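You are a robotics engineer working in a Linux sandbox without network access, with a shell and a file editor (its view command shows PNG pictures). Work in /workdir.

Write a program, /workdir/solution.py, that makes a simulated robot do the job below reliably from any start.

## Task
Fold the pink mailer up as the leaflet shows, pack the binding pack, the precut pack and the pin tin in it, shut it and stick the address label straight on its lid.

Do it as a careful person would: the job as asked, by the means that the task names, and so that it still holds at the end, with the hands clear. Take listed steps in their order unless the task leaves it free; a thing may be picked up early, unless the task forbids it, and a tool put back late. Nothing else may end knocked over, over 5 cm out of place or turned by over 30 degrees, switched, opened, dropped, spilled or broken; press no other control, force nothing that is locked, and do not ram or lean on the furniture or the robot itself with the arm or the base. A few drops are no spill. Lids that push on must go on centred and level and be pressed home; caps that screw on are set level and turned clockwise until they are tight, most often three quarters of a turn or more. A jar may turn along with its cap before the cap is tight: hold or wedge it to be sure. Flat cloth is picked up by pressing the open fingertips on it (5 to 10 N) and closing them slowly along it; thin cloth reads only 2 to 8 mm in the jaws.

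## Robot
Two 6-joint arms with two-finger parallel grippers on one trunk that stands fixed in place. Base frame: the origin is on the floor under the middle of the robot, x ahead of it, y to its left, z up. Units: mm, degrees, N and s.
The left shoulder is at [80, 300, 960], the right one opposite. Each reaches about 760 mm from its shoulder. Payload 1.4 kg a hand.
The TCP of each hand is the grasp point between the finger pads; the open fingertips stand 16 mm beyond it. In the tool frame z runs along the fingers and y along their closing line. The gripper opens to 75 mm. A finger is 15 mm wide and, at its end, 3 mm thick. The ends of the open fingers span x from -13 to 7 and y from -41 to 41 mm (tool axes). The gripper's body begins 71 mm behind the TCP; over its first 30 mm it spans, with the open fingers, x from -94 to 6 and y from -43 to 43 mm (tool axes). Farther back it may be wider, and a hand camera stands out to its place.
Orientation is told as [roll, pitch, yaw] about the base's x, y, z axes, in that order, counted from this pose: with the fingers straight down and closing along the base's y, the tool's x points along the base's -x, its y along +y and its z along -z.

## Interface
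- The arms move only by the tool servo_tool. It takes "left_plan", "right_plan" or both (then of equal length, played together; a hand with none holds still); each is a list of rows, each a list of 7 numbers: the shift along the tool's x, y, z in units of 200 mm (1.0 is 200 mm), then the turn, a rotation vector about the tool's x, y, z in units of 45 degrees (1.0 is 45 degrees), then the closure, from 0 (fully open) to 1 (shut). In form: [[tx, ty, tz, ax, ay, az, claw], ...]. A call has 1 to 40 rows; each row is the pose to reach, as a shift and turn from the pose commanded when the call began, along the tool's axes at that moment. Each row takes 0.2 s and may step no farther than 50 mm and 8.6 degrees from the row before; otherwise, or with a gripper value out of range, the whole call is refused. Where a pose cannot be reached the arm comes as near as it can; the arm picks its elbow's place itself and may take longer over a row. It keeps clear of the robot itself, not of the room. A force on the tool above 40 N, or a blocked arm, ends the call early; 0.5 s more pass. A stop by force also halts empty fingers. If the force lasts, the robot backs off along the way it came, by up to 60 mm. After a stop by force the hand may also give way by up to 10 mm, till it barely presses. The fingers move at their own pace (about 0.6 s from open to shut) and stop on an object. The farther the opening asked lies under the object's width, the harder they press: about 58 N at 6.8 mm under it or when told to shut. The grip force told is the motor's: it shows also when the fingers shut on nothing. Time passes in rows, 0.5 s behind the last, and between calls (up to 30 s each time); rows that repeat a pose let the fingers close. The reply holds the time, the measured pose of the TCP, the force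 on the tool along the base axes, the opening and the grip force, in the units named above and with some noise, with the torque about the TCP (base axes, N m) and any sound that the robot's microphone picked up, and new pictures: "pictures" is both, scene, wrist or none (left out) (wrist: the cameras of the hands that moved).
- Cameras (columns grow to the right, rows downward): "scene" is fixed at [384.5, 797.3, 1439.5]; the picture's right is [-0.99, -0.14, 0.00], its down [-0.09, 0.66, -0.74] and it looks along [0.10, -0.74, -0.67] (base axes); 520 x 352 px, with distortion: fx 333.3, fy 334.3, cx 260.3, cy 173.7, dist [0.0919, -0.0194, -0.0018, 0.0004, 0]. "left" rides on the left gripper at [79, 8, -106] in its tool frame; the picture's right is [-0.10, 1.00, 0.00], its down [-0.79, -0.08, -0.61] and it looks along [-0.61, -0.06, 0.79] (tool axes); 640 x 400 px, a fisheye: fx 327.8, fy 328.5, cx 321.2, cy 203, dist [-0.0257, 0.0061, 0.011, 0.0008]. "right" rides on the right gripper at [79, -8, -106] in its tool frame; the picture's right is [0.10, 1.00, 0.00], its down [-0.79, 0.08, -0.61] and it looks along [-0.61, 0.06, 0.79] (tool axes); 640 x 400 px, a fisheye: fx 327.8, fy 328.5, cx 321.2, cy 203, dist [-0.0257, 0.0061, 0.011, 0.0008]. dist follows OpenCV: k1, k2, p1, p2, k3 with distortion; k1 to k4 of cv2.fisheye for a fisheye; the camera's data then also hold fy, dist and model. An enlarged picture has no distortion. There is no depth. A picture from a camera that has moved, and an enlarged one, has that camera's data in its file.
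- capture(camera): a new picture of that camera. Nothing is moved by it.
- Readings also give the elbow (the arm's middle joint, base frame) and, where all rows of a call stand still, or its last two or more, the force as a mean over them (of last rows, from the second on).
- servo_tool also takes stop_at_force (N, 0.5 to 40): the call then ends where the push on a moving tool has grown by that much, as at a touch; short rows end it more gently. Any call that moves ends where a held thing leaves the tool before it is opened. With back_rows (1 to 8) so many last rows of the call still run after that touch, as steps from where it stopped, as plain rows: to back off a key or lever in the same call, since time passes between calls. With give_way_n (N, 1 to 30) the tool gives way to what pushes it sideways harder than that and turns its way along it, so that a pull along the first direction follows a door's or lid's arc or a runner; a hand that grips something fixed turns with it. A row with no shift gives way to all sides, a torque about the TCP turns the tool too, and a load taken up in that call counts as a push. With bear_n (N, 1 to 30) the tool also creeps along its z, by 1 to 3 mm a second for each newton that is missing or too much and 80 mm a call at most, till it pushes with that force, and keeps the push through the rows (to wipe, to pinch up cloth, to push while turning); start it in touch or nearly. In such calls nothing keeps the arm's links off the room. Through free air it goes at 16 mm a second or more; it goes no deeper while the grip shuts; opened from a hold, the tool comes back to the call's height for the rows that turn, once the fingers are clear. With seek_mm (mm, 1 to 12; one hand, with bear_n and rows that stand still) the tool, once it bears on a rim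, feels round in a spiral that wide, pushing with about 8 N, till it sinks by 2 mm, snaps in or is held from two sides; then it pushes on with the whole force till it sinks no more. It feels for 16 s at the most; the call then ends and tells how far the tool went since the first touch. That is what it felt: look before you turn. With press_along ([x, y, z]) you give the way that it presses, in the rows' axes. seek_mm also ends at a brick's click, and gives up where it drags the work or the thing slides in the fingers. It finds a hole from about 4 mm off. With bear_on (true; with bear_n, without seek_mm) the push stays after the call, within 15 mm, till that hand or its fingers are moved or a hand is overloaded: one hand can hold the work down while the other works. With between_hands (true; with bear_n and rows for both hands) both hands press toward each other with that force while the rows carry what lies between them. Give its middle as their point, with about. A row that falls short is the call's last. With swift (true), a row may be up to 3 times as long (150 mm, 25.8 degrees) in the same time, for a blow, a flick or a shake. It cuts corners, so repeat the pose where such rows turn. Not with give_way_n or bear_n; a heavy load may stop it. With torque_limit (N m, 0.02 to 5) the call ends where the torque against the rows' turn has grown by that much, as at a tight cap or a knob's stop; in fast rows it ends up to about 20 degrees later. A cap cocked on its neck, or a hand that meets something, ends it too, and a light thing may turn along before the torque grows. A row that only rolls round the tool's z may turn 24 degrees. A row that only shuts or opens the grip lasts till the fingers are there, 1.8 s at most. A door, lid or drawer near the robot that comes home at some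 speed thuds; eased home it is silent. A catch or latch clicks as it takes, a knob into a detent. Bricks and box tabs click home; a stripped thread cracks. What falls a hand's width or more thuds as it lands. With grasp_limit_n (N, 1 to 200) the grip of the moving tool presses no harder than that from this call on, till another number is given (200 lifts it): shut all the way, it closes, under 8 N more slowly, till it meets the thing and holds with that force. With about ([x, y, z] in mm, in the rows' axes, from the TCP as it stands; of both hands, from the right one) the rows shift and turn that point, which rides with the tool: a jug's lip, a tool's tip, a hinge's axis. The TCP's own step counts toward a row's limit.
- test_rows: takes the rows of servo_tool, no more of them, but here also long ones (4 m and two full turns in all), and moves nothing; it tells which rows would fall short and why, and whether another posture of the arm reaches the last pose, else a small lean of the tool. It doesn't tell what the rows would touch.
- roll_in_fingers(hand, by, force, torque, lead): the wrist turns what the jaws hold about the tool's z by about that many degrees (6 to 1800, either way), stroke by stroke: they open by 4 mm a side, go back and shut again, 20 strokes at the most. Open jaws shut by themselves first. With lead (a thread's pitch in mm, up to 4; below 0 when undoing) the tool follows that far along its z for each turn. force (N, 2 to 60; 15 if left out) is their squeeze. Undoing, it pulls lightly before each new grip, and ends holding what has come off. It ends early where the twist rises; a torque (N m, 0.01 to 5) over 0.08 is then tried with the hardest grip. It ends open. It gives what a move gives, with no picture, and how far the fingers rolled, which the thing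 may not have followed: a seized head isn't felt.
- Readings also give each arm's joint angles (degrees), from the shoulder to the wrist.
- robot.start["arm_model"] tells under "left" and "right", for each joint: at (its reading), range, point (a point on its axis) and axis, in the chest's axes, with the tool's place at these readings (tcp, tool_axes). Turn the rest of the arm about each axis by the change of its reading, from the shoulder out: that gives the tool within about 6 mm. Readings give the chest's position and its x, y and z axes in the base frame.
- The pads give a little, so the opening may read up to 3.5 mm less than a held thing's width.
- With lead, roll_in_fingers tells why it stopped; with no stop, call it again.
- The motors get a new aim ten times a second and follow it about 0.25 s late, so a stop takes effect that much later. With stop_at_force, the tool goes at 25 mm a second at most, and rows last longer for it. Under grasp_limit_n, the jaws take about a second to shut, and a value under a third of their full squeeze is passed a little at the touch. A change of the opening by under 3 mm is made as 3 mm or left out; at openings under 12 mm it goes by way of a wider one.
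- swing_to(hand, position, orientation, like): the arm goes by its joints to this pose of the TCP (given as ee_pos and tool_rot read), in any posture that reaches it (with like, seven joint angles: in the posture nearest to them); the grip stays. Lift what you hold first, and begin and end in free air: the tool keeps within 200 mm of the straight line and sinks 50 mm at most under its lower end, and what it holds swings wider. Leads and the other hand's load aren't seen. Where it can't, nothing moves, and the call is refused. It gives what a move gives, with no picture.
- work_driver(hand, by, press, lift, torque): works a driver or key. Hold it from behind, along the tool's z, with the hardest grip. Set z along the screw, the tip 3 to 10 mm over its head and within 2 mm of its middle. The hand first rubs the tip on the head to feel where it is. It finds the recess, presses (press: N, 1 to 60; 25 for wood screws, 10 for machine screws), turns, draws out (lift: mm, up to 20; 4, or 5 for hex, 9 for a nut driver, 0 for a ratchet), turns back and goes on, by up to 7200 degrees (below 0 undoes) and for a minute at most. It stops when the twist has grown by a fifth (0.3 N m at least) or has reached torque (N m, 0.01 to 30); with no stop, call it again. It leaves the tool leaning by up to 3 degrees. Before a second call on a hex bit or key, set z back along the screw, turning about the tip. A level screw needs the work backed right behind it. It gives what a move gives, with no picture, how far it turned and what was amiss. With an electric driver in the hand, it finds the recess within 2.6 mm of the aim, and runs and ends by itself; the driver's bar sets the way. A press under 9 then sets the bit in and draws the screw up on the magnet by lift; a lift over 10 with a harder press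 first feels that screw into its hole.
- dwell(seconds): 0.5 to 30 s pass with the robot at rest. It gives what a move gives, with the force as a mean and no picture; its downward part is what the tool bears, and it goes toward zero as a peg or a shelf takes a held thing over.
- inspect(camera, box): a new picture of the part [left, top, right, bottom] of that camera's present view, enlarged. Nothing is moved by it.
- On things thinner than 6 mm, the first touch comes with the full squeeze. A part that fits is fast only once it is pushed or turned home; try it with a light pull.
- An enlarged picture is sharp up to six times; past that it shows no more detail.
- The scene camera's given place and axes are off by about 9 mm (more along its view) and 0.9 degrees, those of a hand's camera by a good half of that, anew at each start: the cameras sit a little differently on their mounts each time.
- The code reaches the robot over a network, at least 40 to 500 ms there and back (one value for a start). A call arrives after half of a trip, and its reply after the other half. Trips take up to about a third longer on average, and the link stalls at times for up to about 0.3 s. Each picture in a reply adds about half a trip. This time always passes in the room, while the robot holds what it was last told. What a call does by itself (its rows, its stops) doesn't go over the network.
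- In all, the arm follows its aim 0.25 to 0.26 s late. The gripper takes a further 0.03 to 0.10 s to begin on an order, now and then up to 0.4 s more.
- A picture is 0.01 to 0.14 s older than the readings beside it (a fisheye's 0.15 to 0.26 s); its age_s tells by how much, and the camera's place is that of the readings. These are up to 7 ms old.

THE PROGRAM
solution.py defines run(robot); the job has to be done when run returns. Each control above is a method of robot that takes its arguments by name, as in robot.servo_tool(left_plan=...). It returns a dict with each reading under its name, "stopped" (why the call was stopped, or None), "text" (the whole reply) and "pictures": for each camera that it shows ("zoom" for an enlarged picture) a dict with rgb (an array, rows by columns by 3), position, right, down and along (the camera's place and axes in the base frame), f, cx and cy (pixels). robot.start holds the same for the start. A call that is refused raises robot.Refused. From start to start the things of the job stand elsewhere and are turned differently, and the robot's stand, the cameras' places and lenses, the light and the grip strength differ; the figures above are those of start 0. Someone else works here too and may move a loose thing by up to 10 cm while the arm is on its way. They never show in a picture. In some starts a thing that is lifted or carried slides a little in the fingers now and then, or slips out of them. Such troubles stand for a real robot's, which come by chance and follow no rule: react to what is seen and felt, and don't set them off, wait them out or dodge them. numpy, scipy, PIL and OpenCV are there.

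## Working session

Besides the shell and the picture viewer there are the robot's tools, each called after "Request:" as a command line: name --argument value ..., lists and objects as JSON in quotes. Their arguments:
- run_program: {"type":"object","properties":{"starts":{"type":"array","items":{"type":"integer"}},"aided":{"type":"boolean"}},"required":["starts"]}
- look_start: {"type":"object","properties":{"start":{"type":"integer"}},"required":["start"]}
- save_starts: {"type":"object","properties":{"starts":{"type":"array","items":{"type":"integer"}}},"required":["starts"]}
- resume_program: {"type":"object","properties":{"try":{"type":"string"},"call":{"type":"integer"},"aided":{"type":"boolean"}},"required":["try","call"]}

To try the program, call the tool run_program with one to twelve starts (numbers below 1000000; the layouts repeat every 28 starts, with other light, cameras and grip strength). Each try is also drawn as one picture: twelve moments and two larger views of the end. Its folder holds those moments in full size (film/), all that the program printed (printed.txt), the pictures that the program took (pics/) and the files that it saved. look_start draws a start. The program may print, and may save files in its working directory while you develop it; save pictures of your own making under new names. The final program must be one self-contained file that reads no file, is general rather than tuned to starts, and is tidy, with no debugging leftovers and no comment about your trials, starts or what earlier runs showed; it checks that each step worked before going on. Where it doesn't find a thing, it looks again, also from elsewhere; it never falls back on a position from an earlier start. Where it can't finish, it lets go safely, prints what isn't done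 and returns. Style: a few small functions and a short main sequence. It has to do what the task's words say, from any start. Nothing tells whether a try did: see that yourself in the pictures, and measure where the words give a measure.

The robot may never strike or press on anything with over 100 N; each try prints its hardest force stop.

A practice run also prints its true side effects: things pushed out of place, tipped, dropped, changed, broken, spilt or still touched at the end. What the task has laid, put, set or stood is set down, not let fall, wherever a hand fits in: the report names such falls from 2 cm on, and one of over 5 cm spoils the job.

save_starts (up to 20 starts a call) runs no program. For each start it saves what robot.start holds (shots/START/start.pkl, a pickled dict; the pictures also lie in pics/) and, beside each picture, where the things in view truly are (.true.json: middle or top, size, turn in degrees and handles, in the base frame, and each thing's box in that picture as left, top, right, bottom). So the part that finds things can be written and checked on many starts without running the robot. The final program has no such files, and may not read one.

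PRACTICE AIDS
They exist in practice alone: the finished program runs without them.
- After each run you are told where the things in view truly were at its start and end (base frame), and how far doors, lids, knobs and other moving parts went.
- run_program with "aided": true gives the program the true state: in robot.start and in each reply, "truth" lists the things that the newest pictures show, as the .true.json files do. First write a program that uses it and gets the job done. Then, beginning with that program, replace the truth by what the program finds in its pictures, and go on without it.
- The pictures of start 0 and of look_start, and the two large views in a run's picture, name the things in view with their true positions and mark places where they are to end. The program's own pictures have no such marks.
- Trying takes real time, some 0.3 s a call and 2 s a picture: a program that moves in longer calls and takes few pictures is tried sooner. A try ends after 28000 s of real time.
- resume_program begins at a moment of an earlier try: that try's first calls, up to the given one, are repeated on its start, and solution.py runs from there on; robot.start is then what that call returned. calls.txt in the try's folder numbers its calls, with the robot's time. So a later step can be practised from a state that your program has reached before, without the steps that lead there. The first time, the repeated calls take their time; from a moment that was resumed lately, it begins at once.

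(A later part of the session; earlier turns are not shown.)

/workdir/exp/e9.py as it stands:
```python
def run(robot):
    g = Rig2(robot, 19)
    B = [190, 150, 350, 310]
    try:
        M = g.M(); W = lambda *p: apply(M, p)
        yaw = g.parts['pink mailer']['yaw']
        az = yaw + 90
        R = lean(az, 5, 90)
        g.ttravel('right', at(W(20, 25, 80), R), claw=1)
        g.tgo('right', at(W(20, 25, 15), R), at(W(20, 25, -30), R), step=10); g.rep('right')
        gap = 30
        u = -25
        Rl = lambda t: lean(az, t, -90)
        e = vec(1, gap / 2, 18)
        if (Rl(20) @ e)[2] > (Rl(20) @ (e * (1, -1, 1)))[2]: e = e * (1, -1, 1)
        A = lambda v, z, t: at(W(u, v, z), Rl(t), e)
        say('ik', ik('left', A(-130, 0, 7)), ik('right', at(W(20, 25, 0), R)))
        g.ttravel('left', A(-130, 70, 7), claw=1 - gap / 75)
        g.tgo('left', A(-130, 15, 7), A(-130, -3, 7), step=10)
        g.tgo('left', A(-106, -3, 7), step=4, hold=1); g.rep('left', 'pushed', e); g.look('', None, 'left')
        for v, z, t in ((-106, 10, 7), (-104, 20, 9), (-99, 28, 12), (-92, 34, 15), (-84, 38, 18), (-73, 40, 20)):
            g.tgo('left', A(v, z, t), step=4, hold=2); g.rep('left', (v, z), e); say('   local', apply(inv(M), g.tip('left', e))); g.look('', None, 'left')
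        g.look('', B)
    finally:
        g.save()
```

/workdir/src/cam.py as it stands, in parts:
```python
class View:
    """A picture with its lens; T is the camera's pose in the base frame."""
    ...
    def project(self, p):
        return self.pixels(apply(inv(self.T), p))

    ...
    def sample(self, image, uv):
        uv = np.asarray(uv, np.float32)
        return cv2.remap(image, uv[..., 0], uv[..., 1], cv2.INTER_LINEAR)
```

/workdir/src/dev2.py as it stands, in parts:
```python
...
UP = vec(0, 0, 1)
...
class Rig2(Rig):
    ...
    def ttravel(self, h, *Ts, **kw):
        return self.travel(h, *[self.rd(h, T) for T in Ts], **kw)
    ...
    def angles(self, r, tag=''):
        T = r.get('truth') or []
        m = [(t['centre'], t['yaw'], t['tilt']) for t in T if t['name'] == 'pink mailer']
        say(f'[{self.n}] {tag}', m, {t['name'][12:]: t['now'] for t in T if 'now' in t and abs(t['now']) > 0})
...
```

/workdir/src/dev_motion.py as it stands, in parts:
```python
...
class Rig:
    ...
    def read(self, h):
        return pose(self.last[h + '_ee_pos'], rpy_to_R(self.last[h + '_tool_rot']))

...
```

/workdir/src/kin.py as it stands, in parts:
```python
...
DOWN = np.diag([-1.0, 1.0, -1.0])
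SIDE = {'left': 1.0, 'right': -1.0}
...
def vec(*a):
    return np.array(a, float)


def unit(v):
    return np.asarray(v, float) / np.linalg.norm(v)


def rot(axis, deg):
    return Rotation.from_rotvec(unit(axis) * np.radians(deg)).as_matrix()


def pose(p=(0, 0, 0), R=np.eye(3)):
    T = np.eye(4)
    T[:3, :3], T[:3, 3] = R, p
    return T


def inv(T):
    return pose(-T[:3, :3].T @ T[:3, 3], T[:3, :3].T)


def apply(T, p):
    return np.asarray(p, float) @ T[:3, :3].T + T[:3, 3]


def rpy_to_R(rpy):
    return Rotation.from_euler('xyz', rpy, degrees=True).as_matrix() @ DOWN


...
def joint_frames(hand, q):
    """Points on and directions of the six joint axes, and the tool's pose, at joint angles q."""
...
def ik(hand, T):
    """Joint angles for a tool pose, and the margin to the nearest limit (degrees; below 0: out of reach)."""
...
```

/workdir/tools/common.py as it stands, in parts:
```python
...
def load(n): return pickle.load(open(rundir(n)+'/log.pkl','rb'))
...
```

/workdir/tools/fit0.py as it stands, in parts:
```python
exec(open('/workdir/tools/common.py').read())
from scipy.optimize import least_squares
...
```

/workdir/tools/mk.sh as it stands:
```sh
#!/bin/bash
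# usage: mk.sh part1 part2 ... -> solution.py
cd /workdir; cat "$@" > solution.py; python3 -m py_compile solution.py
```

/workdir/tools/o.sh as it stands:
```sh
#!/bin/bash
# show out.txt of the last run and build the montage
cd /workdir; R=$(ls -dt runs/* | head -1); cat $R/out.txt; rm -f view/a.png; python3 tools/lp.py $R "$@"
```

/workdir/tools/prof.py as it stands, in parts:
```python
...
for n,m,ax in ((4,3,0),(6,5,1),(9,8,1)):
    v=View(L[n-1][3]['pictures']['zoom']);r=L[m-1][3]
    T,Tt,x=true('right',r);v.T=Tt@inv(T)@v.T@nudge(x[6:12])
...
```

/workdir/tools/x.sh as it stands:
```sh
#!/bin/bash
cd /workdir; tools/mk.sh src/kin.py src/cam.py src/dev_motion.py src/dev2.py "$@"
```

View /workdir/view/a.png

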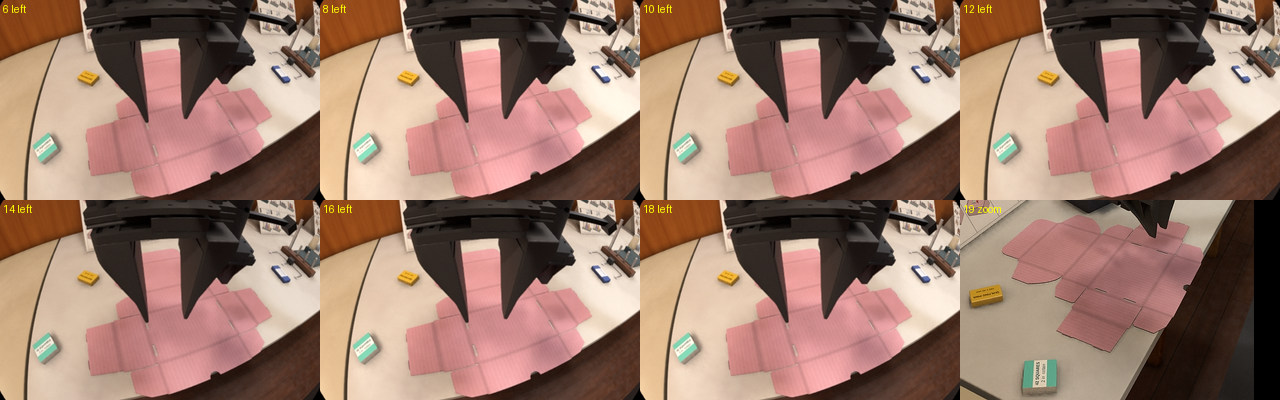

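```bash
cd /workdir && cat > tools/plot.py <<'EOF'
import numpy as np, cv2
def scatter(panels, cols=3, size=(420,320), out='/workdir/view/a.png'):
    """panels: list of (title, [(x,y,colour),...])"""
    ims=[]
    for title,sets in panels:
        im=np.full((size[1],size[0],3),255,np.uint8)
        X=np.concatenate([np.ravel(s[0]) for s in sets]);Y=np.concatenate([np.ravel(s[1]) for s in sets])
        x0,x1,y0,y1=X.min(),X.max()+1e-6,Y.min(),Y.max()+1e-6
        px=lambda x:int(40+(x-x0)/(x1-x0)*(size[0]-50));py=lambda y:int(size[1]-22-(y-y0)/(y1-y0)*(size[1]-42))
        for t in np.linspace(0,1,5):
            cv2.line(im,(px(x0+t*(x1-x0)),20),(px(x0+t*(x1-x0)),size[1]-22),(230,)*3);cv2.line(im,(40,py(y0+t*(y1-y0))),(size[0]-10,py(y0+t*(y1-y0))),(230,)*3)
            cv2.putText(im,f'{x0+t*(x1-x0):.3g}',(px(x0+t*(x1-x0))-18,size[1]-6),0,.35,(0,0,0));cv2.putText(im,f'{y0+t*(y1-y0):.3g}',(1,py(y0+t*(y1-y0))+3),0,.35,(0,0,0))
        for x,y,c in sets:
            for a,b in zip(np.ravel(x),np.ravel(y)): cv2.circle(im,(px(a),py(b)),2,c,-1)
        cv2.putText(im,title,(45,14),0,.45,(0,0,0));ims.append(im)
    while len(ims)%cols: ims.append(ims[0]*0)
    cv2.imwrite(out,np.vstack([np.hstack(ims[i:i+cols]) for i in range(0,len(ims),cols)]))
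EOF
cat > tools/selfcol2.py <<'EOF'
__name__='x'
exec(open('/workdir/tools/selfcol.py').read())
from scipy.optimize import least_squares
sys.path.insert(0,'/workdir/tools'); from plot import scatter
def frames(h,T):
    P_,A_,_=joint_frames(h,ik(h,T)[0])
    e=unit(P_[4]-P_[3]); L4=pose(P_[4],np.column_stack([A_[4],np.cross(e,A_[4]),e]))
    z=T[:3,2]; L5=pose(P_[4],np.column_stack([A_[4],np.cross(z,A_[4]),z]))
    f=unit(P_[3]-P_[2]); L3=pose(P_[3],np.column_stack([np.cross(A_[3],f),A_[3],f]))
    return np.array([T,L4,L5,L3])
# link, x,y,z,r
S0=np.array([[0,0,0,5,10],[0,-10,0,-25,22],[0,-10,25,-65,25],[0,-10,-25,-65,25],[0,-75,25,-65,25],[0,-75,-25,-65,25],[0,-44,0,-110,35],[0,79,0,-115,25],[0,30,0,-110,20],
 [0,-44,0,-166,40],[1,30,0,0,30],[1,-30,0,0,30],[1,0,0,-74,40],[3,0,0,-80,35],[0,-45,0,-35,20]],float)
link=S0[:,0].astype(int)
def world(F,S): return np.einsum('nkij,kj->nki',F[:,link,:3,:3],S[:,:3])+F[:,link,:3,3]
FA=np.array([frames('right',a) for a,b,c in pair]);FB=np.array([frames('left',b) for a,b,c in pair])
GA=np.array([frames('right',a) for a,b,c in free]);GB=np.array([frames('left',b) for a,b,c in free])
def mir(S):
    S=S.copy(); S[link==0,1]*=-1; S[link==1,0]*=1; return S
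def gap(FA,FB,S,arg=False):
    a,b=world(FA,mir(S)),world(FB,S)
    d=(np.linalg.norm(a[:,:,None]-b[:,None],axis=-1)-S[:,3][:,None]-S[:,3][None]).reshape(len(a),-1)
    return d.argmin(1) if arg else d.min(1)
print('initial gap',np.percentile(gap(FA,FB,S0[:,1:]),[0,10,50,90,100]))
def res(x):
    S=x.reshape(-1,4)
    return np.r_[gap(FA,FB,S),np.minimum(gap(GA,GB,S),0),0.1*(S-S0[:,1:]).ravel()]
r=least_squares(res,S0[:,1:].ravel(),loss='soft_l1',f_scale=4,max_nfev=60)
S=r.x.reshape(-1,4); print(np.c_[link,S]); g=gap(FA,FB,S); print(np.percentile(g,[0,5,25,50,75,95,100]))
k=gap(FA,FB,S,True); print(np.bincount(np.r_[k//len(S),k%len(S)]))
FBd=np.array([frames('left',T) for T in body]); W=world(FBd,S)
x=W[...,0]-S[:,3]; i=x.argmin(1); n=np.arange(len(W)); p=W[n,i]
cols=[(0,0,255),(0,160,0),(255,0,0),(0,0,0)]
grp=np.where(i==7,1,np.where(i>=9,2,0))
scatter([('x vs y',[(p[grp==j,1],x[n,i][grp==j],cols[j]) for j in range(3)]),('x vs z',[(p[grp==j,2],x[n,i][grp==j],cols[j]) for j in range(3)]),('z vs y',[(p[grp==j,1],p[grp==j,2],cols[j]) for j in range(3)])])
pickle.dump((link,S),open('/workdir/spheres.pkl','wb'))
EOF
python3 tools/selfcol2.py
```

```text
Traceback (most recent call last):
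  File "/workdir/tools/selfcol2.py", line 24, in <module>
    print('initial gap',np.percentile(gap(FA,FB,S0[:,1:]),[0,10,50,90,100]))
                                      ~~~^^^^^^^^^^^^^^^^
  File "/workdir/tools/selfcol2.py", line 21, in gap
    a,b=world(FA,mir(S)),world(FB,S)
        ~~~~~^^^^^^^^^^^
  File "/workdir/tools/selfcol2.py", line 15, in world
    def world(F,S): return np.einsum('nkij,kj->nki',F[:,link,:3,:3],S[:,:3])+F[:,link,:3,3]
                           ~~~~~~~~~~~~~~~~~~~~~~~~~~~~~~~~~~~~~~~~~~~~~~~~~^~~~~~~~~~~~~~~
ValueError: operands could not be broadcast together with shapes (276,15,3) (15,276,3) 
```

View /workdir/view/a.png

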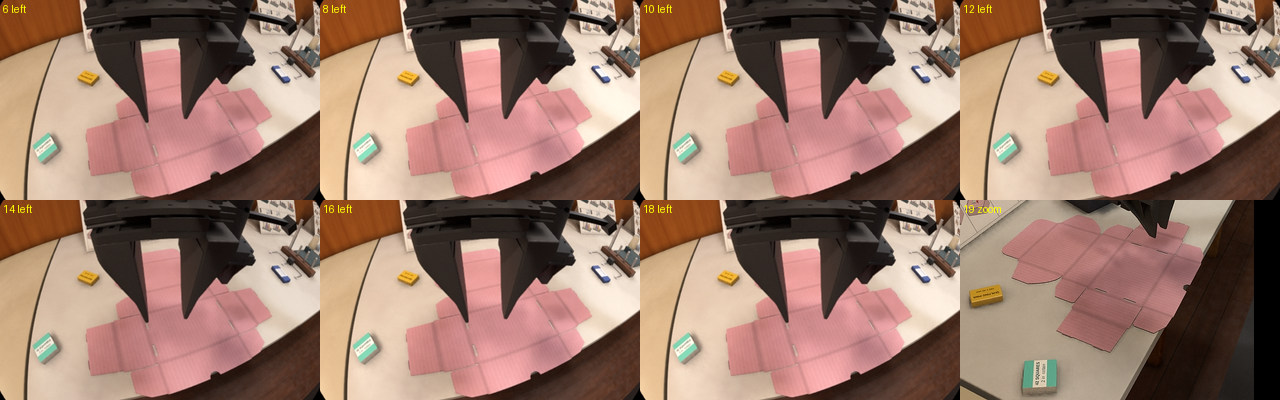

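```bash
cd /workdir && sed -i "s/np.einsum('nkij,kj->nki',F\[:,link,:3,:3\],S\[:,:3\])+F\[:,link,:3,3\]/np.einsum('nkij,kj->nki',F[:,link][...,:3,:3],S[:,:3])+F[:,link][...,:3,3]/" tools/selfcol2.py && rm view/a.png && python3 tools/selfcol2.py
```

```text
initial gap [-52.3 -30.9  -8.4  30.   81.2]
[[   0.    -0.3    3.9   11.     2.3]
 [   0.    -3.8  -18.8  -29.8    7.3]
 [   0.    -4.2   16.   -72.3    2.2]
 [   0.    -9.9  -44.   -66.9    7.6]
 [   0.  -104.4   52.6  -71.7    5.6]
 [   0.   -92.7  -36.1  -66.9    9.2]
 [   0.   -55.7    4.2 -119.1   -2.1]
 [   0.    93.1   13.4 -127.8   16.5]
 [   0.     1.9    5.5 -130.3   15.1]
 [   0.   -47.1  -16.  -173.8   25.4]
 [   1.    58.4    0.9   -1.8   37.1]
 [   1.   -69.6   18.8    4.3   23. ]
 [   1.    -3.9   20.6  -59.8   36. ]
 [   3.    -9.8   -7.7  -79.3   47.3]
 [   0.   -38.9    5.5    7.5   12.3]]
[-33.3 -12.1  -2.3   0.3   3.3  10.4  61.8]
[  2  17   3  17  19  32   5  55  12  21 126 157  52   8  26]
```

```bash
cd /workdir && python3 - <<'EOF'
s=open('tools/selfcol2.py').read()
s=s.replace("P_,A_,_=joint_frames(h,ik(h,T)[0])","P_,A_,_=joint_frames(h,ik(h,T)[0]); A_[4]*=SIDE[h]")
s=s.replace("S[link==0,1]*=-1; S[link==1,0]*=1;","")
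s=s.replace("[0,-45,0,-35,20]]","[0,-45,0,-35,20],[2,40,0,0,30],[2,-40,0,0,30],[1,60,0,-30,30],[1,-60,0,-30,30],[1,0,30,-74,30],[1,0,-30,-74,30]]")
s=s.replace("r=least_squares(res,S0[:,1:].ravel()","S0[:,4]-=8\nr=least_squares(res,S0[:,1:].ravel()")
open('tools/selfcol2.py','w').write(s)
EOF
python3 tools/selfcol2.py
```

```text
initial gap [-52.3 -31.1  -9.9  17.5  72.7]
[[   0.   -14.4  -17.4    3.1    8.5]
 [   0.   -23.9    1.1  -33.2    8.9]
 [   0.   -16.5   34.4  -77.7   14.3]
 [   0.   -23.4  -34.1  -72.5    6.3]
 [   0.   -84.5   40.2  -53.3    7.8]
 [   0.   -93.6  -28.4  -72.5    8.6]
 [   0.   -43.3   -5.  -133.6    6.8]
 [   0.    91.6    1.2 -125.    11.4]
 [   0.    39.8   -1.8 -114.2    4.6]
 [   0.   -47.4   -0.4 -160.3   33.5]
 [   1.    35.2   -0.9    0.7   16.1]
 [   1.   -33.8   -8.3  -13.9   15.5]
 [   1.     0.    -0.   -74.    32. ]
 [   3.    -4.8    5.   -91.5   29.4]
 [   0.   -54.     1.4  -40.3   -3.1]
 [   2.    70.3   -0.7    2.3   32.2]
 [   2.   -31.     1.1  -16.2   11.8]
 [   1.    69.5   -1.6  -24.7   32. ]
 [   1.   -54.3   -4.5  -30.5   -2.7]
 [   1.     4.2   15.5  -71.6   36.8]
 [   1.     5.1  -11.3  -65.9   36. ]]
[-14.   -5.7  -2.2   0.    2.3   7.2  64.1]
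[  9   6  18  10  18  28   1  62   7  54   0   4   0  10   1 187   3  74   1  41  18]
```

View /workdir/view/a.png

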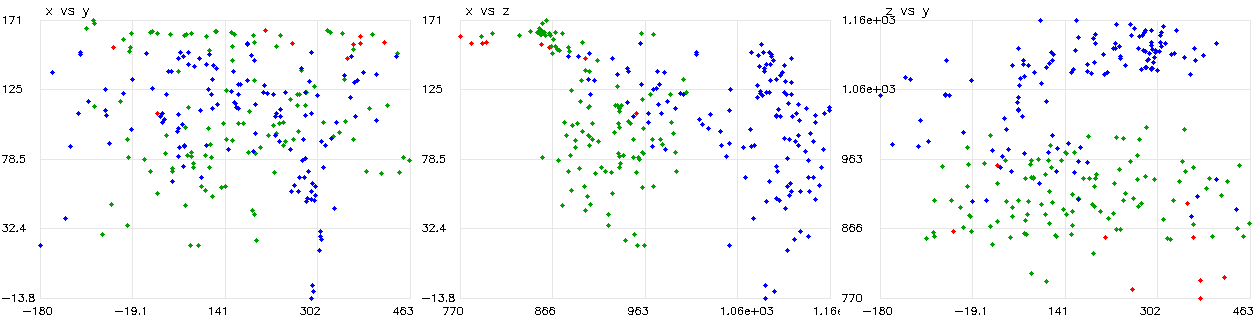

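```bash
cd /workdir
cat tools/common.py; cat > tools/tops.py <<'EOF'
exec(open('/workdir/tools/common.py').read())
import sys
ims=[]
for s in range(int(sys.argv[1]),int(sys.argv[2])):
    st=pickle.load(open(f'shots/{s}/start.pkl','rb'))
    v=View(st['pictures']['scene'])
    X,Y=np.meshgrid(np.arange(900,100,-3.2),np.arange(600,-600,-3.2),indexing='ij')
    uv=v.project(np.stack([X,Y,X*0+740],-1))
    im=v.sample(v.rgb,uv).copy()
    px=lambda x,y:(int((600-y)/3.2),int((900-x)/3.2))
    for x in range(200,900,200): cv2.line(im,px(x,600),px(x,-600),(0,255,255),1); 
    for y in range(-400,500,200): cv2.line(im,px(900,y),px(100,y),(0,255,255) if y else (255,255,0),1)
    cv2.putText(im,str(s),(3,14),0,.5,(255,255,0),2)
    ims.append(im)
while len(ims)%4: ims.append(ims[0]*0)
cv2.imwrite('view/a.png',np.vstack([np.hstack(ims[i:i+4]) for i in range(0,len(ims),4)])[...,::-1])
EOF
python3 tools/tops.py 0 16; cp view/a.png view/b.png; python3 tools/tops.py 16 28
```

```text
import sys,glob,pickle,json
exec(open('/workdir/src/kin.py').read()); exec(open('/workdir/src/cam.py').read())
np.set_printoptions(precision=2,suppress=True,linewidth=200)
from PIL import Image
def rundir(n): return glob.glob(f'/workdir/runs/{n:03d}_*')[0]
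def load(n): return pickle.load(open(rundir(n)+'/log.pkl','rb'))
def start_truth(s):
    T={}
    for c in ['scene','left','right']:
        for t in json.load(open(f'/workdir/shots/{s}/pics/000_{c}.true.json'))['things']: T[t['name']]=t
    return T
```

View /workdir/view/b.png

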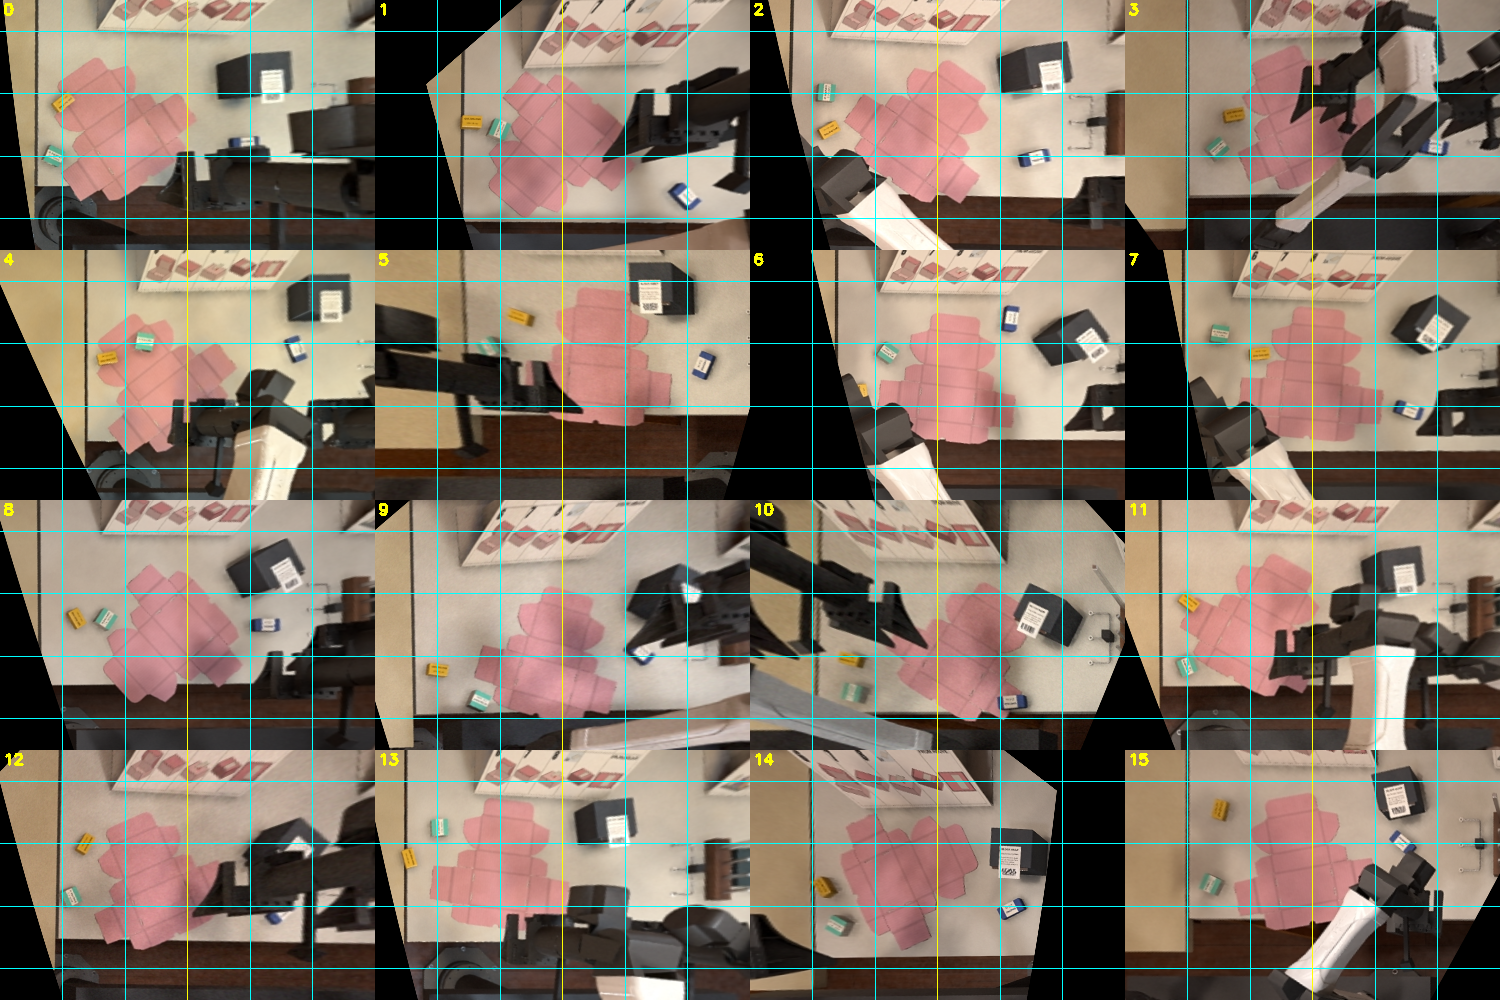

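View /workdir/view/a.png

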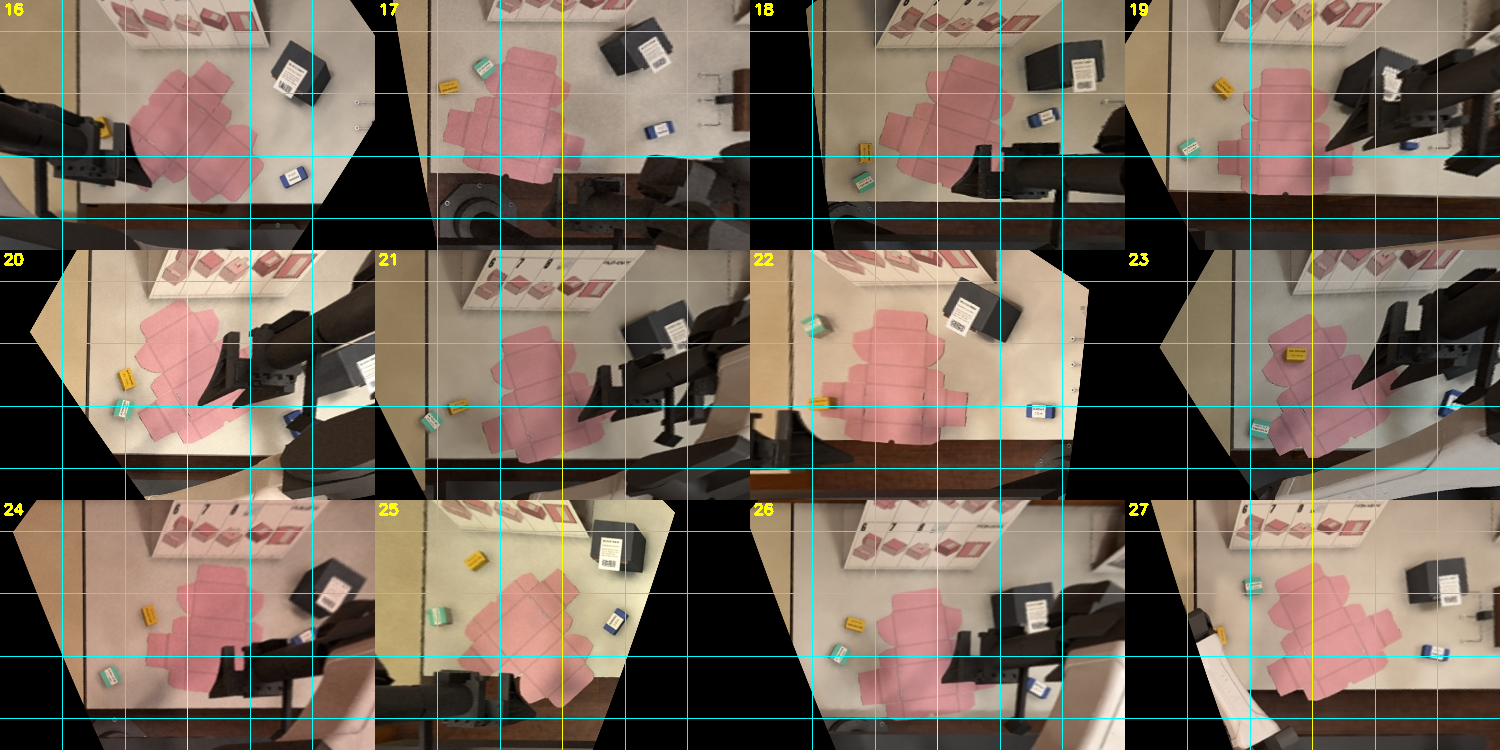

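```bash
cd /workdir && cat > src/blank.py <<'EOF'


def mirrored(half):
    return half + [(-u, v) for u, v in half[::-1] if u]


def build_panels():
    """name -> (parent, point on the crease, way the panel lies from it, outline), all as the blank lies flat."""
    panels = {
        'base': (None, (0, 0), (0, 1), mirrored([(93.3, -58.5), (93.3, 58.5)])),
        'front': ('base', (0, -58.5), (0, -1), mirrored([(0, -109.3), (7, -112.5), (10.2, -119.7), (90.6, -119.7), (91, -58.5)])),
        'back': ('base', (0, 58.5), (0, 1), mirrored([(91, 58.5), (90.6, 119.7)])),
        'lid': ('back', (0, 120.5), (0, 1), mirrored([(86, 120.5), (85, 235.1)])),
        'tuck': ('lid', (0, 235.1), (0, 1), mirrored([(81, 235.1), (80.5, 273.6), (75.6, 283.6), (64.9, 291.2)])),
    }
    ear = [(91, 60.5), (139, 59.8), (144.8, 64.2), (144.7, 102.5), (120.3, 116.2), (91, 118.4)]
    for hand, s in (('left', -1), ('right', 1)):
        for name, parent, u, outline in (
                ('outer', 'base', 93.3, [(93.3, -59.2), (155.4, -59.2), (155.4, 59.2), (93.3, 59.2)]),
                ('top', hand + ' outer', 155.4, [(155.4, -56.3), (160.1, -56.3), (160.1, 56.3), (155.4, 56.3)]),
                ('inner', hand + ' top', 160.1, [(160.1, -56.1), (220, -53.2), (220, 53.2), (160.1, 56.1)]),
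                ('front ear', 'front', 91, [(u, -v) for u, v in ear]),
                ('back ear', 'back', 91, ear),
                ('wing', 'lid', 85, [(85, 121.5), (102.2, 127.3), (116.2, 138.5), (130.9, 157.3), (138.7, 172.6), (138.4, 211.2), (85, 230)])):
            panels[hand + ' ' + name] = (parent, (s * u, 0), (s, 0), [(s * u, v) for u, v in outline])
    return panels


PANELS = build_panels()


def panel_poses(angles):
    """Where each panel's flat points go (mailer frame) when the creases stand at these angles."""
    poses = {}
    for name, (parent, point, way, _) in PANELS.items():
        R, p = rot((way[1], -way[0], 0), angles.get(name, 0)), vec(*point, 1)
        poses[name] = poses.get(parent, np.eye(4)) @ pose(p - R @ p, R)
    return poses
EOF
cat > src/dev_geo.py <<'EOF'

SPH_LINK = np.array([0]*9 + [0, 1, 1, 1, 1, 1, 3, 3, 3])
SPH = np.array([[0, 0, 8, 9], [-20, 0, -30, 18], [-10, 30, -70, 15], [-10, -30, -70, 15], [-85, 32, -68, 14], [-85, -32, -68, 14], [-44, 0, -110, 29], [82, 0, -120, 22], [35, 0, -112, 12],
                [-44, 0, -163, 33], [35, 0, 0, 28], [70, 0, 0, 32], [70, 0, -25, 32], [0, 14, -70, 36], [0, -14, -70, 36], [0, 0, -50, 30], [0, 0, -110, 30], [0, 0, -180, 32]], float)

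def link_frames(h, T):
    P_, A_, _ = joint_frames(h, ik(h, T)[0]); A_[4] *= SIDE[h]
    e = unit(P_[4] - P_[3]); L4 = pose(P_[4], np.column_stack([A_[4], np.cross(e, A_[4]), e]))
    f = unit(P_[3] - P_[2]); L3 = pose(P_[3], np.column_stack([np.cross(A_[3], f), A_[3], f]))
    return np.array([T, L4, L4, L3])

def spheres(h, T):
    F = link_frames(h, T)[SPH_LINK]
    return np.einsum('kij,kj->ki', F[:, :3, :3], SPH[:, :3]) + F[:, :3, 3]

def arm_gap(TL, TR):
    a, b = spheres('left', TL), spheres('right', TR)
    return (np.linalg.norm(a[:, None] - b[None], axis=-1) - SPH[:, 3][:, None] - SPH[:, 3][None]).min()

def stand_gap(h, T):
    a = spheres(h, T)
    return (np.hypot(np.maximum(a[:, 0] - 160, 0), np.maximum(a[:, 2] - 875, 0)) - SPH[:, 3]).min()

def hand_cloud(gap):
    """(points, is_finger_end) in the tool frame."""
    pts = []
    for z in np.arange(18, -59, -4.0):
        d = 18 - z
        lo = np.interp(d, [0, 6, 53, 66], [-5, -12, -55, -94]); th = np.interp(d, [0, 20, 44, 66], [3, 6.5, 14, 22])
        for x in np.linspace(lo, 7, max(3, int((7 - lo) / 7))):
            for s in (1, -1):
                pts += [(x, s * gap / 2, z), (x, s * min(gap / 2 + th, 46), z)]
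    pts += [(x, y, z) for x in np.linspace(-96, 6, 12) for y in np.linspace(-43, 43, 9) for z in (-58, -82)]
    pts += [(-44 + 29 * np.cos(a), 29 * np.sin(a), z) for a in np.arange(0, 6.28, .5) for z in range(-90, -150, -15)]
    pts += [(79 + x, y, -115 + z) for x in (-18, 0, 18) for y in (-25, 0, 25) for z in (-20, 0, 18)] + [(x, y, -112) for x in (0, 20, 40, 60) for y in (-10, 10)]
    pts = np.array(pts, float)
    return pts, pts[:, 2] > -12

def poly_dist(p, poly):
    poly = np.array(poly, float); a, b = poly, np.roll(poly, -1, 0); e = b - a
    t = np.clip(((p[:, None, :2] - a) * e).sum(-1) / (e * e).sum(-1), 0, 1)
    d = np.linalg.norm(p[:, None, :2] - a - t[..., None] * e, axis=-1).min(1)
    cr = ((a[:, 1] > p[:, None, 1]) != (b[:, 1] > p[:, None, 1])) & (p[:, None, 0] < a[:, 0] + (p[:, None, 1] - a[:, 1]) * e[:, 0] / np.where(e[:, 1] == 0, 1e-9, e[:, 1]))
    d[cr.sum(1) % 2 == 1] = 0
    return np.hypot(d, p[:, 2] - 1)

def card_gaps(h, T, gap, M, angles, within=15):
    """panel -> (gap of the finger ends, gap of the rest)"""
    pts, end = hand_cloud(gap); w = apply(T, pts); s = spheres(h, T)[9:]
    out = {}
    for n, Tp in panel_poses(angles).items():
        Ti = inv(M @ Tp)
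        d = poly_dist(apply(Ti, w), PANELS[n][3]) - 1
        rest = min(d[~end].min(), (poly_dist(apply(Ti, s), PANELS[n][3]) - SPH[9:, 3]).min())
        if min(rest, d[end].min()) < within: out[n] = (int(d[end].min()), int(rest))
    out['table'] = (int(w[end, 2].min() - 740), int(min(w[~end, 2].min(), (s[:, 2] - SPH[9:, 3]).min()) - 740))
    if min(out['table']) >= within: del out['table']
    return out
EOF
cat > tools/design.py <<'EOF'
import sys
for f in ['kin','cam','blank','dev_geo']: exec(open(f'/workdir/src/{f}.py').read())
np.set_printoptions(precision=0,suppress=True,linewidth=200)
TIP=vec(1,0,18);UP=vec(0,0,1)
def lean(az,tilt,roll=0): return rot(UP,az)@rot((0,1,0),-tilt)@rot(UP,roll)@DOWN
def at(p,R,point=TIP): return pose(np.asarray(p,float)-R@point,R)
def MM(x,y,yaw): return pose((x,y,740),rot(UP,yaw))
def check(tag,M,angles,**hands):
    s=tag+': '
    for h,(T,gap) in hands.items():
        q,m=ik(h,T); s+=f'\n   {h} m={m:.0f} q={q} stand={stand_gap(h,T):.0f} {card_gaps(h,T,gap,M,angles)}'
    if len(hands)==2: s+=f'\n   arms={arm_gap(hands["left"][0],hands["right"][0]):.0f}'
    print(s)
EOF
cat > /tmp/d1.py <<'EOF'
exec(open('/workdir/tools/design.py').read())
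__name__='x'; exec(open('/workdir/tools/selfcol.py').read())
print(np.percentile([arm_gap(b,a) for a,b,c in pair],[0,5,25,50,75,95,100]))
print(np.percentile([stand_gap('left',b) for b in body],[0,5,25,50,75,95,100]))
M=MM(411,90,-89); W=lambda *p: apply(M,p)
for Rr in [lean(70,35,0),lean(90,35,0),lean(90,35,-45),lean(110,35,-45),lean(90,45,-90)]:
  H=at(W(0,20,2),Rr)
  check('a',M,{},left=(at(W(-25,-115,0),lean(1,7,-90)),30),right=(H,0))
  check('b',M,{'front':70},left=(at(W(-25,-73,40),lean(1,20,-90)),30),right=(H,0))
EOF
python3 /tmp/d1.py
```

```text
[-44.7 -21.5  -9.9  -3.8   1.7   7.3  17.2]
[-22.  -14.9  -6.   -0.4   2.9  13.6  47.5]
a: 
   left m=50 q=[ 47.4  29.1 124.9  21.3  95.2 -41.8] stand=80 {'front': (0, 31), 'table': (-2, 28)}
   right m=46 q=[ 43.1  52.   85.8  10.2  75.  -22.5] stand=197 {'base': (0, 22), 'table': (-1, 24)}
   arms=-11
b: 
   left m=49 q=[ 47.2  22.6 126.3  17.5 104.8 -43.6] stand=104 {'front': (13, 18)}
   right m=46 q=[ 43.1  52.   85.8  10.2  75.  -22.5] stand=197 {'base': (0, 22), 'table': (-1, 24)}
   arms=-18
a: 
   left m=50 q=[ 47.4  29.1 124.9  21.3  95.2 -41.8] stand=80 {'front': (0, 31), 'table': (-2, 28)}
   right m=35 q=[ 40.9  56.1  76.5  22.8  64.3 -43.4] stand=204 {'base': (0, 22), 'table': (-1, 24)}
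   arms=17
b: 
   left m=49 q=[ 47.2  22.6 126.3  17.5 104.8 -43.6] stand=104 {'front': (13, 18)}
   right m=35 q=[ 40.9  56.1  76.5  22.8  64.3 -43.4] stand=204 {'base': (0, 22), 'table': (-1, 24)}
   arms=11
a: 
   left m=50 q=[ 47.4  29.1 124.9  21.3  95.2 -41.8] stand=80 {'front': (0, 31), 'table': (-2, 28)}
   right m=25 q=[37.6 61.3 67.7 27.8 63.  -1.7] stand=192 {'base': (0, 19), 'table': (-1, 21)}
   arms=48
b: 
   left m=49 q=[ 47.2  22.6 126.3  17.5 104.8 -43.6] stand=104 {'front': (13, 18)}
   right m=25 q=[37.6 61.3 67.7 27.8 63.  -1.7] stand=192 {'base': (0, 19), 'right front ear': (104, 14), 'table': (-1, 21)}
   arms=40
a: 
   left m=50 q=[ 47.4  29.1 124.9  21.3  95.2 -41.8] stand=80 {'front': (0, 31), 'table': (-2, 28)}
   right m=3 q=[ 37.3  75.   38.9  54.3  56.8 -24.2] stand=193 {'base': (0, 19), 'table': (-1, 21)}
   arms=46
b: 
   left m=49 q=[ 47.2  22.6 126.3  17.5 104.8 -43.6] stand=104 {'front': (13, 18)}
   right m=3 q=[ 37.3  75.   38.9  54.3  56.8 -24.2] stand=193 {'base': (0, 19), 'table': (-1, 21)}
   arms=39
a: 
   left m=50 q=[ 47.4  29.1 124.9  21.3  95.2 -41.8] stand=80 {'front': (0, 31), 'table': (-2, 28)}
   right m=37 q=[32.  61.5 78.3 12.3 53.2 41.5] stand=168 {'base': (0, 15), 'back': (14, 15), 'table': (0, 17)}
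   arms=12
b: 
   left m=49 q=[ 47.2  22.6 126.3  17.5 104.8 -43.6] stand=104 {'front': (13, 18)}
   right m=37 q=[32.  61.5 78.3 12.3 53.2 41.5] stand=168 {'base': (0, 15), 'front': (71, 8), 'back': (14, 15), 'right front ear': (97, 7), 'table': (0, 17)}
   arms=13
```

```bash
cd /workdir && sed -i 's#src/cam.py#src/cam.py src/blank.py src/dev_geo.py#' tools/x.sh && python3 - <<'EOF'
s=open('exp/e9.py').read()
s=s.replace("R = lean(az, 5, 90)","R = lean(90, 35, -45)\n        g.ttravel('left', at(W(-80, -130, 150), lean(az, 7, -90)), claw=0.6)")
s=s.replace("W(20, 25,","W(0, 20,")
open('exp/e9.py','w').write(s)
EOF
tools/x.sh exp/e9.py
```

```text
(no output)
```

Request:
run_program --starts '[19]' --aided true

```text
start 19: the program ran to its end; ended at 29 s after 20 calls; force stops 0; side effects: swap box is still touched; picture: runs/016_start19/film.png
truly, at the start (base frame, mm): pink mailer middle [411.0, 90.0, 741.0], turned -89.0 degrees; binding pack middle [485.0, -311.0, 748.0], turned 176.0 degrees; pink mailer inside top [415.0, 90.0, 742.0], turned -89.0 degrees; precut pack middle [427.0, 412.0, 748.0], turned -58.0 degrees; pin tin middle [625.0, 305.0, 748.0], turned 48.0 degrees; address label middle [595.0, -123.0, 815.0], turned -109.0 degrees; pink mailer left front ear middle [321.0, 205.0, 741.0], turned to -0.0 degrees (shut 90.0, open 0.0); pink mailer right front ear middle [324.0, -28.0, 741.0], turned to -0.0 degrees (shut 90.0, open 0.0); pink mailer left outer wall middle [409.0, 214.0, 741.0], turned to -0.0 degrees (shut 90.0, open 0.0); pink mailer left wall top middle [409.0, 247.0, 741.0], turned to 0.0 degrees (shut 90.0, open 0.0); pink mailer right wall top middle [413.0, -68.0, 741.0], turned to 0.0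 degrees (shut 90.0, open 0.0); pink mailer right inner wall middle [413.0, -101.0, 741.0], turned to 0.0 degrees (shut 90.0, open 0.0); pink mailer front wall middle [321.0, 88.0, 741.0], turned to 0.0 degrees (shut 90.0, open 0.0); pink mailer right outer wall middle [412.0, -35.0, 741.0], turned to -0.0 degrees (shut 90.0, open 0.0); pink mailer left inner wall middle [408.0, 280.0, 741.0], turned to 0.0 degrees (shut 90.0, open 0.0); pink mailer left back ear middle [497.0, 208.0, 741.0], turned to 0.0 degrees (shut 90.0, open 0.0)
truly, at the end (base frame, mm): pink mailer middle [418.0, 99.0, 741.0], turned -89.0 degrees; binding pack middle [485.0, -311.0, 748.0], turned 176.0 degrees; pink mailer inside top [422.0, 99.0, 742.0], turned -89.0 degrees; precut pack middle [427.0, 412.0, 748.0], turned -58.0 degrees; pin tin middle [625.0, 305.0, 748.0], turned 48.0 degrees; address label middle [595.0, -123.0, 815.0], turned -109.0 degrees; pink mailer front wall middle [329.0, 98.0, 741.0], turned to 0.0 degrees (shut 90.0, open 0.0); pink mailer back wall middle [508.0, 100.0, 741.0], turned to 0.0 degrees (shut 90.0, open 0.0); pink mailer right outer wall middle [420.0, -26.0, 741.0], turned to 0.0 degrees (shut 90.0, open 0.0); pink mailer left front ear middle [329.0, 214.0, 741.0], turned to 0.0 degrees (shut 90.0, open 0.0); pink mailer right back ear middle [508.0, -17.0, 741.0], turned to 0.0 degrees (shut 90.0, open 0.0); pink mailer left outer wall middle [417.0, 223.0, 741.0], turned to 0.0 degrees (shut 90.0, open 0.0); pink mailer right front ear middle [332.0, -19.0, 741.0], turned to 0.0 degrees (shut 90.0, open 0.0); pink mailer left back ear middle [505.0, 217.0, 741.0], turned to 0.0 degrees (shut 90.0, open 0.0); pink mailer right wall top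 middle [420.0, -59.0, 741.0], turned to -0.0 degrees (shut 90.0, open 0.0); pink mailer lid middle [596.0, 101.0, 741.0], turned to -0.0 degrees (shut 90.0, open 0.0)
truly, parts that move: pink mailer left front ear turns from 90 (shut) to 0 (open) degrees: -0 at the start, -0 to -0 on the way, 0 at the end; pink mailer right front ear turns from 90 (shut) to 0 (open) degrees: -0 at the start, -0 to -0 on the way, 0 at the end; pink mailer left outer wall turns from 90 (shut) to 0 (open) degrees: -0 at the start, -0 to -0 on the way, 0 at the end; pink mailer left wall top turns from 90 (shut) to 0 (open) degrees: 0 at the start, 0 to 0 on the way, 0 at the end; pink mailer right wall top turns from 90 (shut) to 0 (open) degrees: 0 at the start, 0 to 0 on the way, -0 at the end; pink mailer right inner wall turns from 90 (shut) to 0 (open) degrees: 0 at the start, 0 to 0 on the way, 0 at the end; pink mailer front wall turns from 90 (shut) to 0 (open) degrees: 0 at the start, 0 to 0 on the way, 0 at the end; pink mailer right outer wall turns from 90 (shut) to 0 (open) degrees: -0 at the start, -0 to -0 on the way, 0 at the end
```

```bash
cd /workdir && tools/o.sh 4 0.55
```

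```text
[3]  right tip [436.5  98.7 744.2] aim [431.   90.4 710. ] F [-4.0, -4.5, 9.7] gap 0.0 []
ik (array([ 47.4,  28.8, 124.8,  21.7,  95.2, -41.8]), np.float64(50.178563968415716)) (array([37.6, 61.5, 67.8, 27.6, 63. , -1.7]), np.float64(25.12550170398356))
[6] pushed left tip [291.5 114.6 741.3] aim [304.6 113.1 736.9] F [-5.0, 0.2, 6.3] gap 29.2 []
[7]  [([418.0, 98.0, 741.0], -89.0, 0)] {}
[8] (-106, 10) left tip [298.5 112.7 746.7] aim [304.6 113.1 749.9] F [-0.6, -0.2, -0.1] gap 29.6 []
   local [ -24.6 -112.1    6.7]
[9]  [([418.0, 99.0, 741.0], -89.0, 0)] {}
[10] (-104, 20) left tip [306.3 113.6 757.9] aim [306.6 113.1 759.9] F [0.0, -0.4, -0.6] gap 29.6 []
   local [ -25.5 -104.3   17.9]
[11]  [([418.0, 99.0, 741.0], -89.0, 0)] {}
[12] (-99, 28) left tip [310.6 113.6 766. ] aim [311.6 113.2 767.9] F [1.7, -0.2, 0.0] gap 29.6 []
   local [ -25.4 -100.    26. ]
[13]  [([418.0, 99.0, 741.0], -89.0, 0)] {}
[14] (-92, 34) left tip [317.4 114.  771.9] aim [318.6 113.4 773.9] F [0.1, -0.2, -0.9] gap 29.6 []
   local [-25.6 -93.1  31.9]
[15]  [([418.0, 99.0, 741.0], -89.0, 0)] {}
[16] (-84, 38) left tip [324.8 114.4 775.9] aim [326.6 113.5 777.9] F [1.5, -0.3, -0.7] gap 29.6 []
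   local [-25.9 -85.7  35.9]
[17]  [([418.0, 99.0, 741.0], -89.0, 0)] {}
[18] (-73, 40) left tip [335.1 113.7 778.7] aim [337.6 113.7 779.9] F [-0.6, 1.0, -0.3] gap 29.6 []
   local [-25.  -75.5  38.7]
[19]  [([418.0, 99.0, 741.0], -89.0, 0)] {}
[20]  [([418.0, 99.0, 741.0], -89.0, 0)] {}
8 (1408, 440)
```

View /workdir/view/a.png

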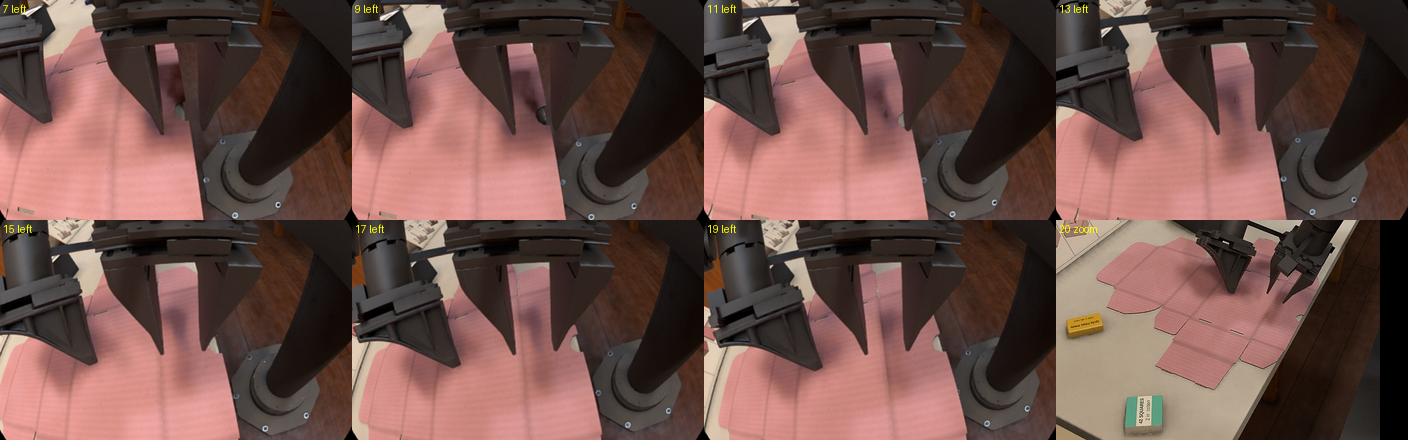

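```bash
cd /workdir && cat > tools/stiff.py <<'EOF'
exec(open('/workdir/tools/common.py').read())
sys.path.insert(0,'/workdir/tools'); from plot import scatter
X=[];Y=[]
for n in [int(a) for a in sys.argv[1:]]:
    try: L=load(n)
    except Exception as e: print(n,e); continue
    for k,name,kw,r,cmd in L:
        if name!='servo_tool' or r['stopped'] or any('reach' in x for x in r): continue
        for h in SIDE:
            T=pose(r[h+'_ee_pos'],rpy_to_R(r[h+'_tool_rot']))
            q=ik(h,T)[0]; qc=ik(h,cmd[h])[0]
            P_,A_,_=joint_frames(h,q)
            F=np.array(r[h+'_wrist_force']);Mo=np.array(r[h+'_moment'])
            tau=(A_*(np.cross((T[:3,3]-P_)/1000,F)+Mo)).sum(1)
            if np.abs(qc-q).max()<15: X.append(qc-q);Y.append(-tau)
X=np.array(X);Y=np.array(Y)
for j in range(6):
    k=np.polyfit(np.radians(X[:,j]),Y[:,j],1); print(j+1,k,np.std(Y[:,j]-np.polyval(k,np.radians(X[:,j]))))
scatter([(f'J{j+1}',[(X[:,j],Y[:,j],(255,0,0))]) for j in range(6)])
EOF
python3 tools/stiff.py 5 6 8 9 10 11 12 16
```

```text
1 [30.38  0.07] 0.47111981559327204
2 [62.82  0.1 ] 0.6793245911690599
3 [13.67  0.35] 0.7191002837642307
4 [12.66 -0.04] 0.410073312986998
5 [10.49  0.02] 0.1322282774375214
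6 [6.67 0.  ] 0.054476984208167996
```

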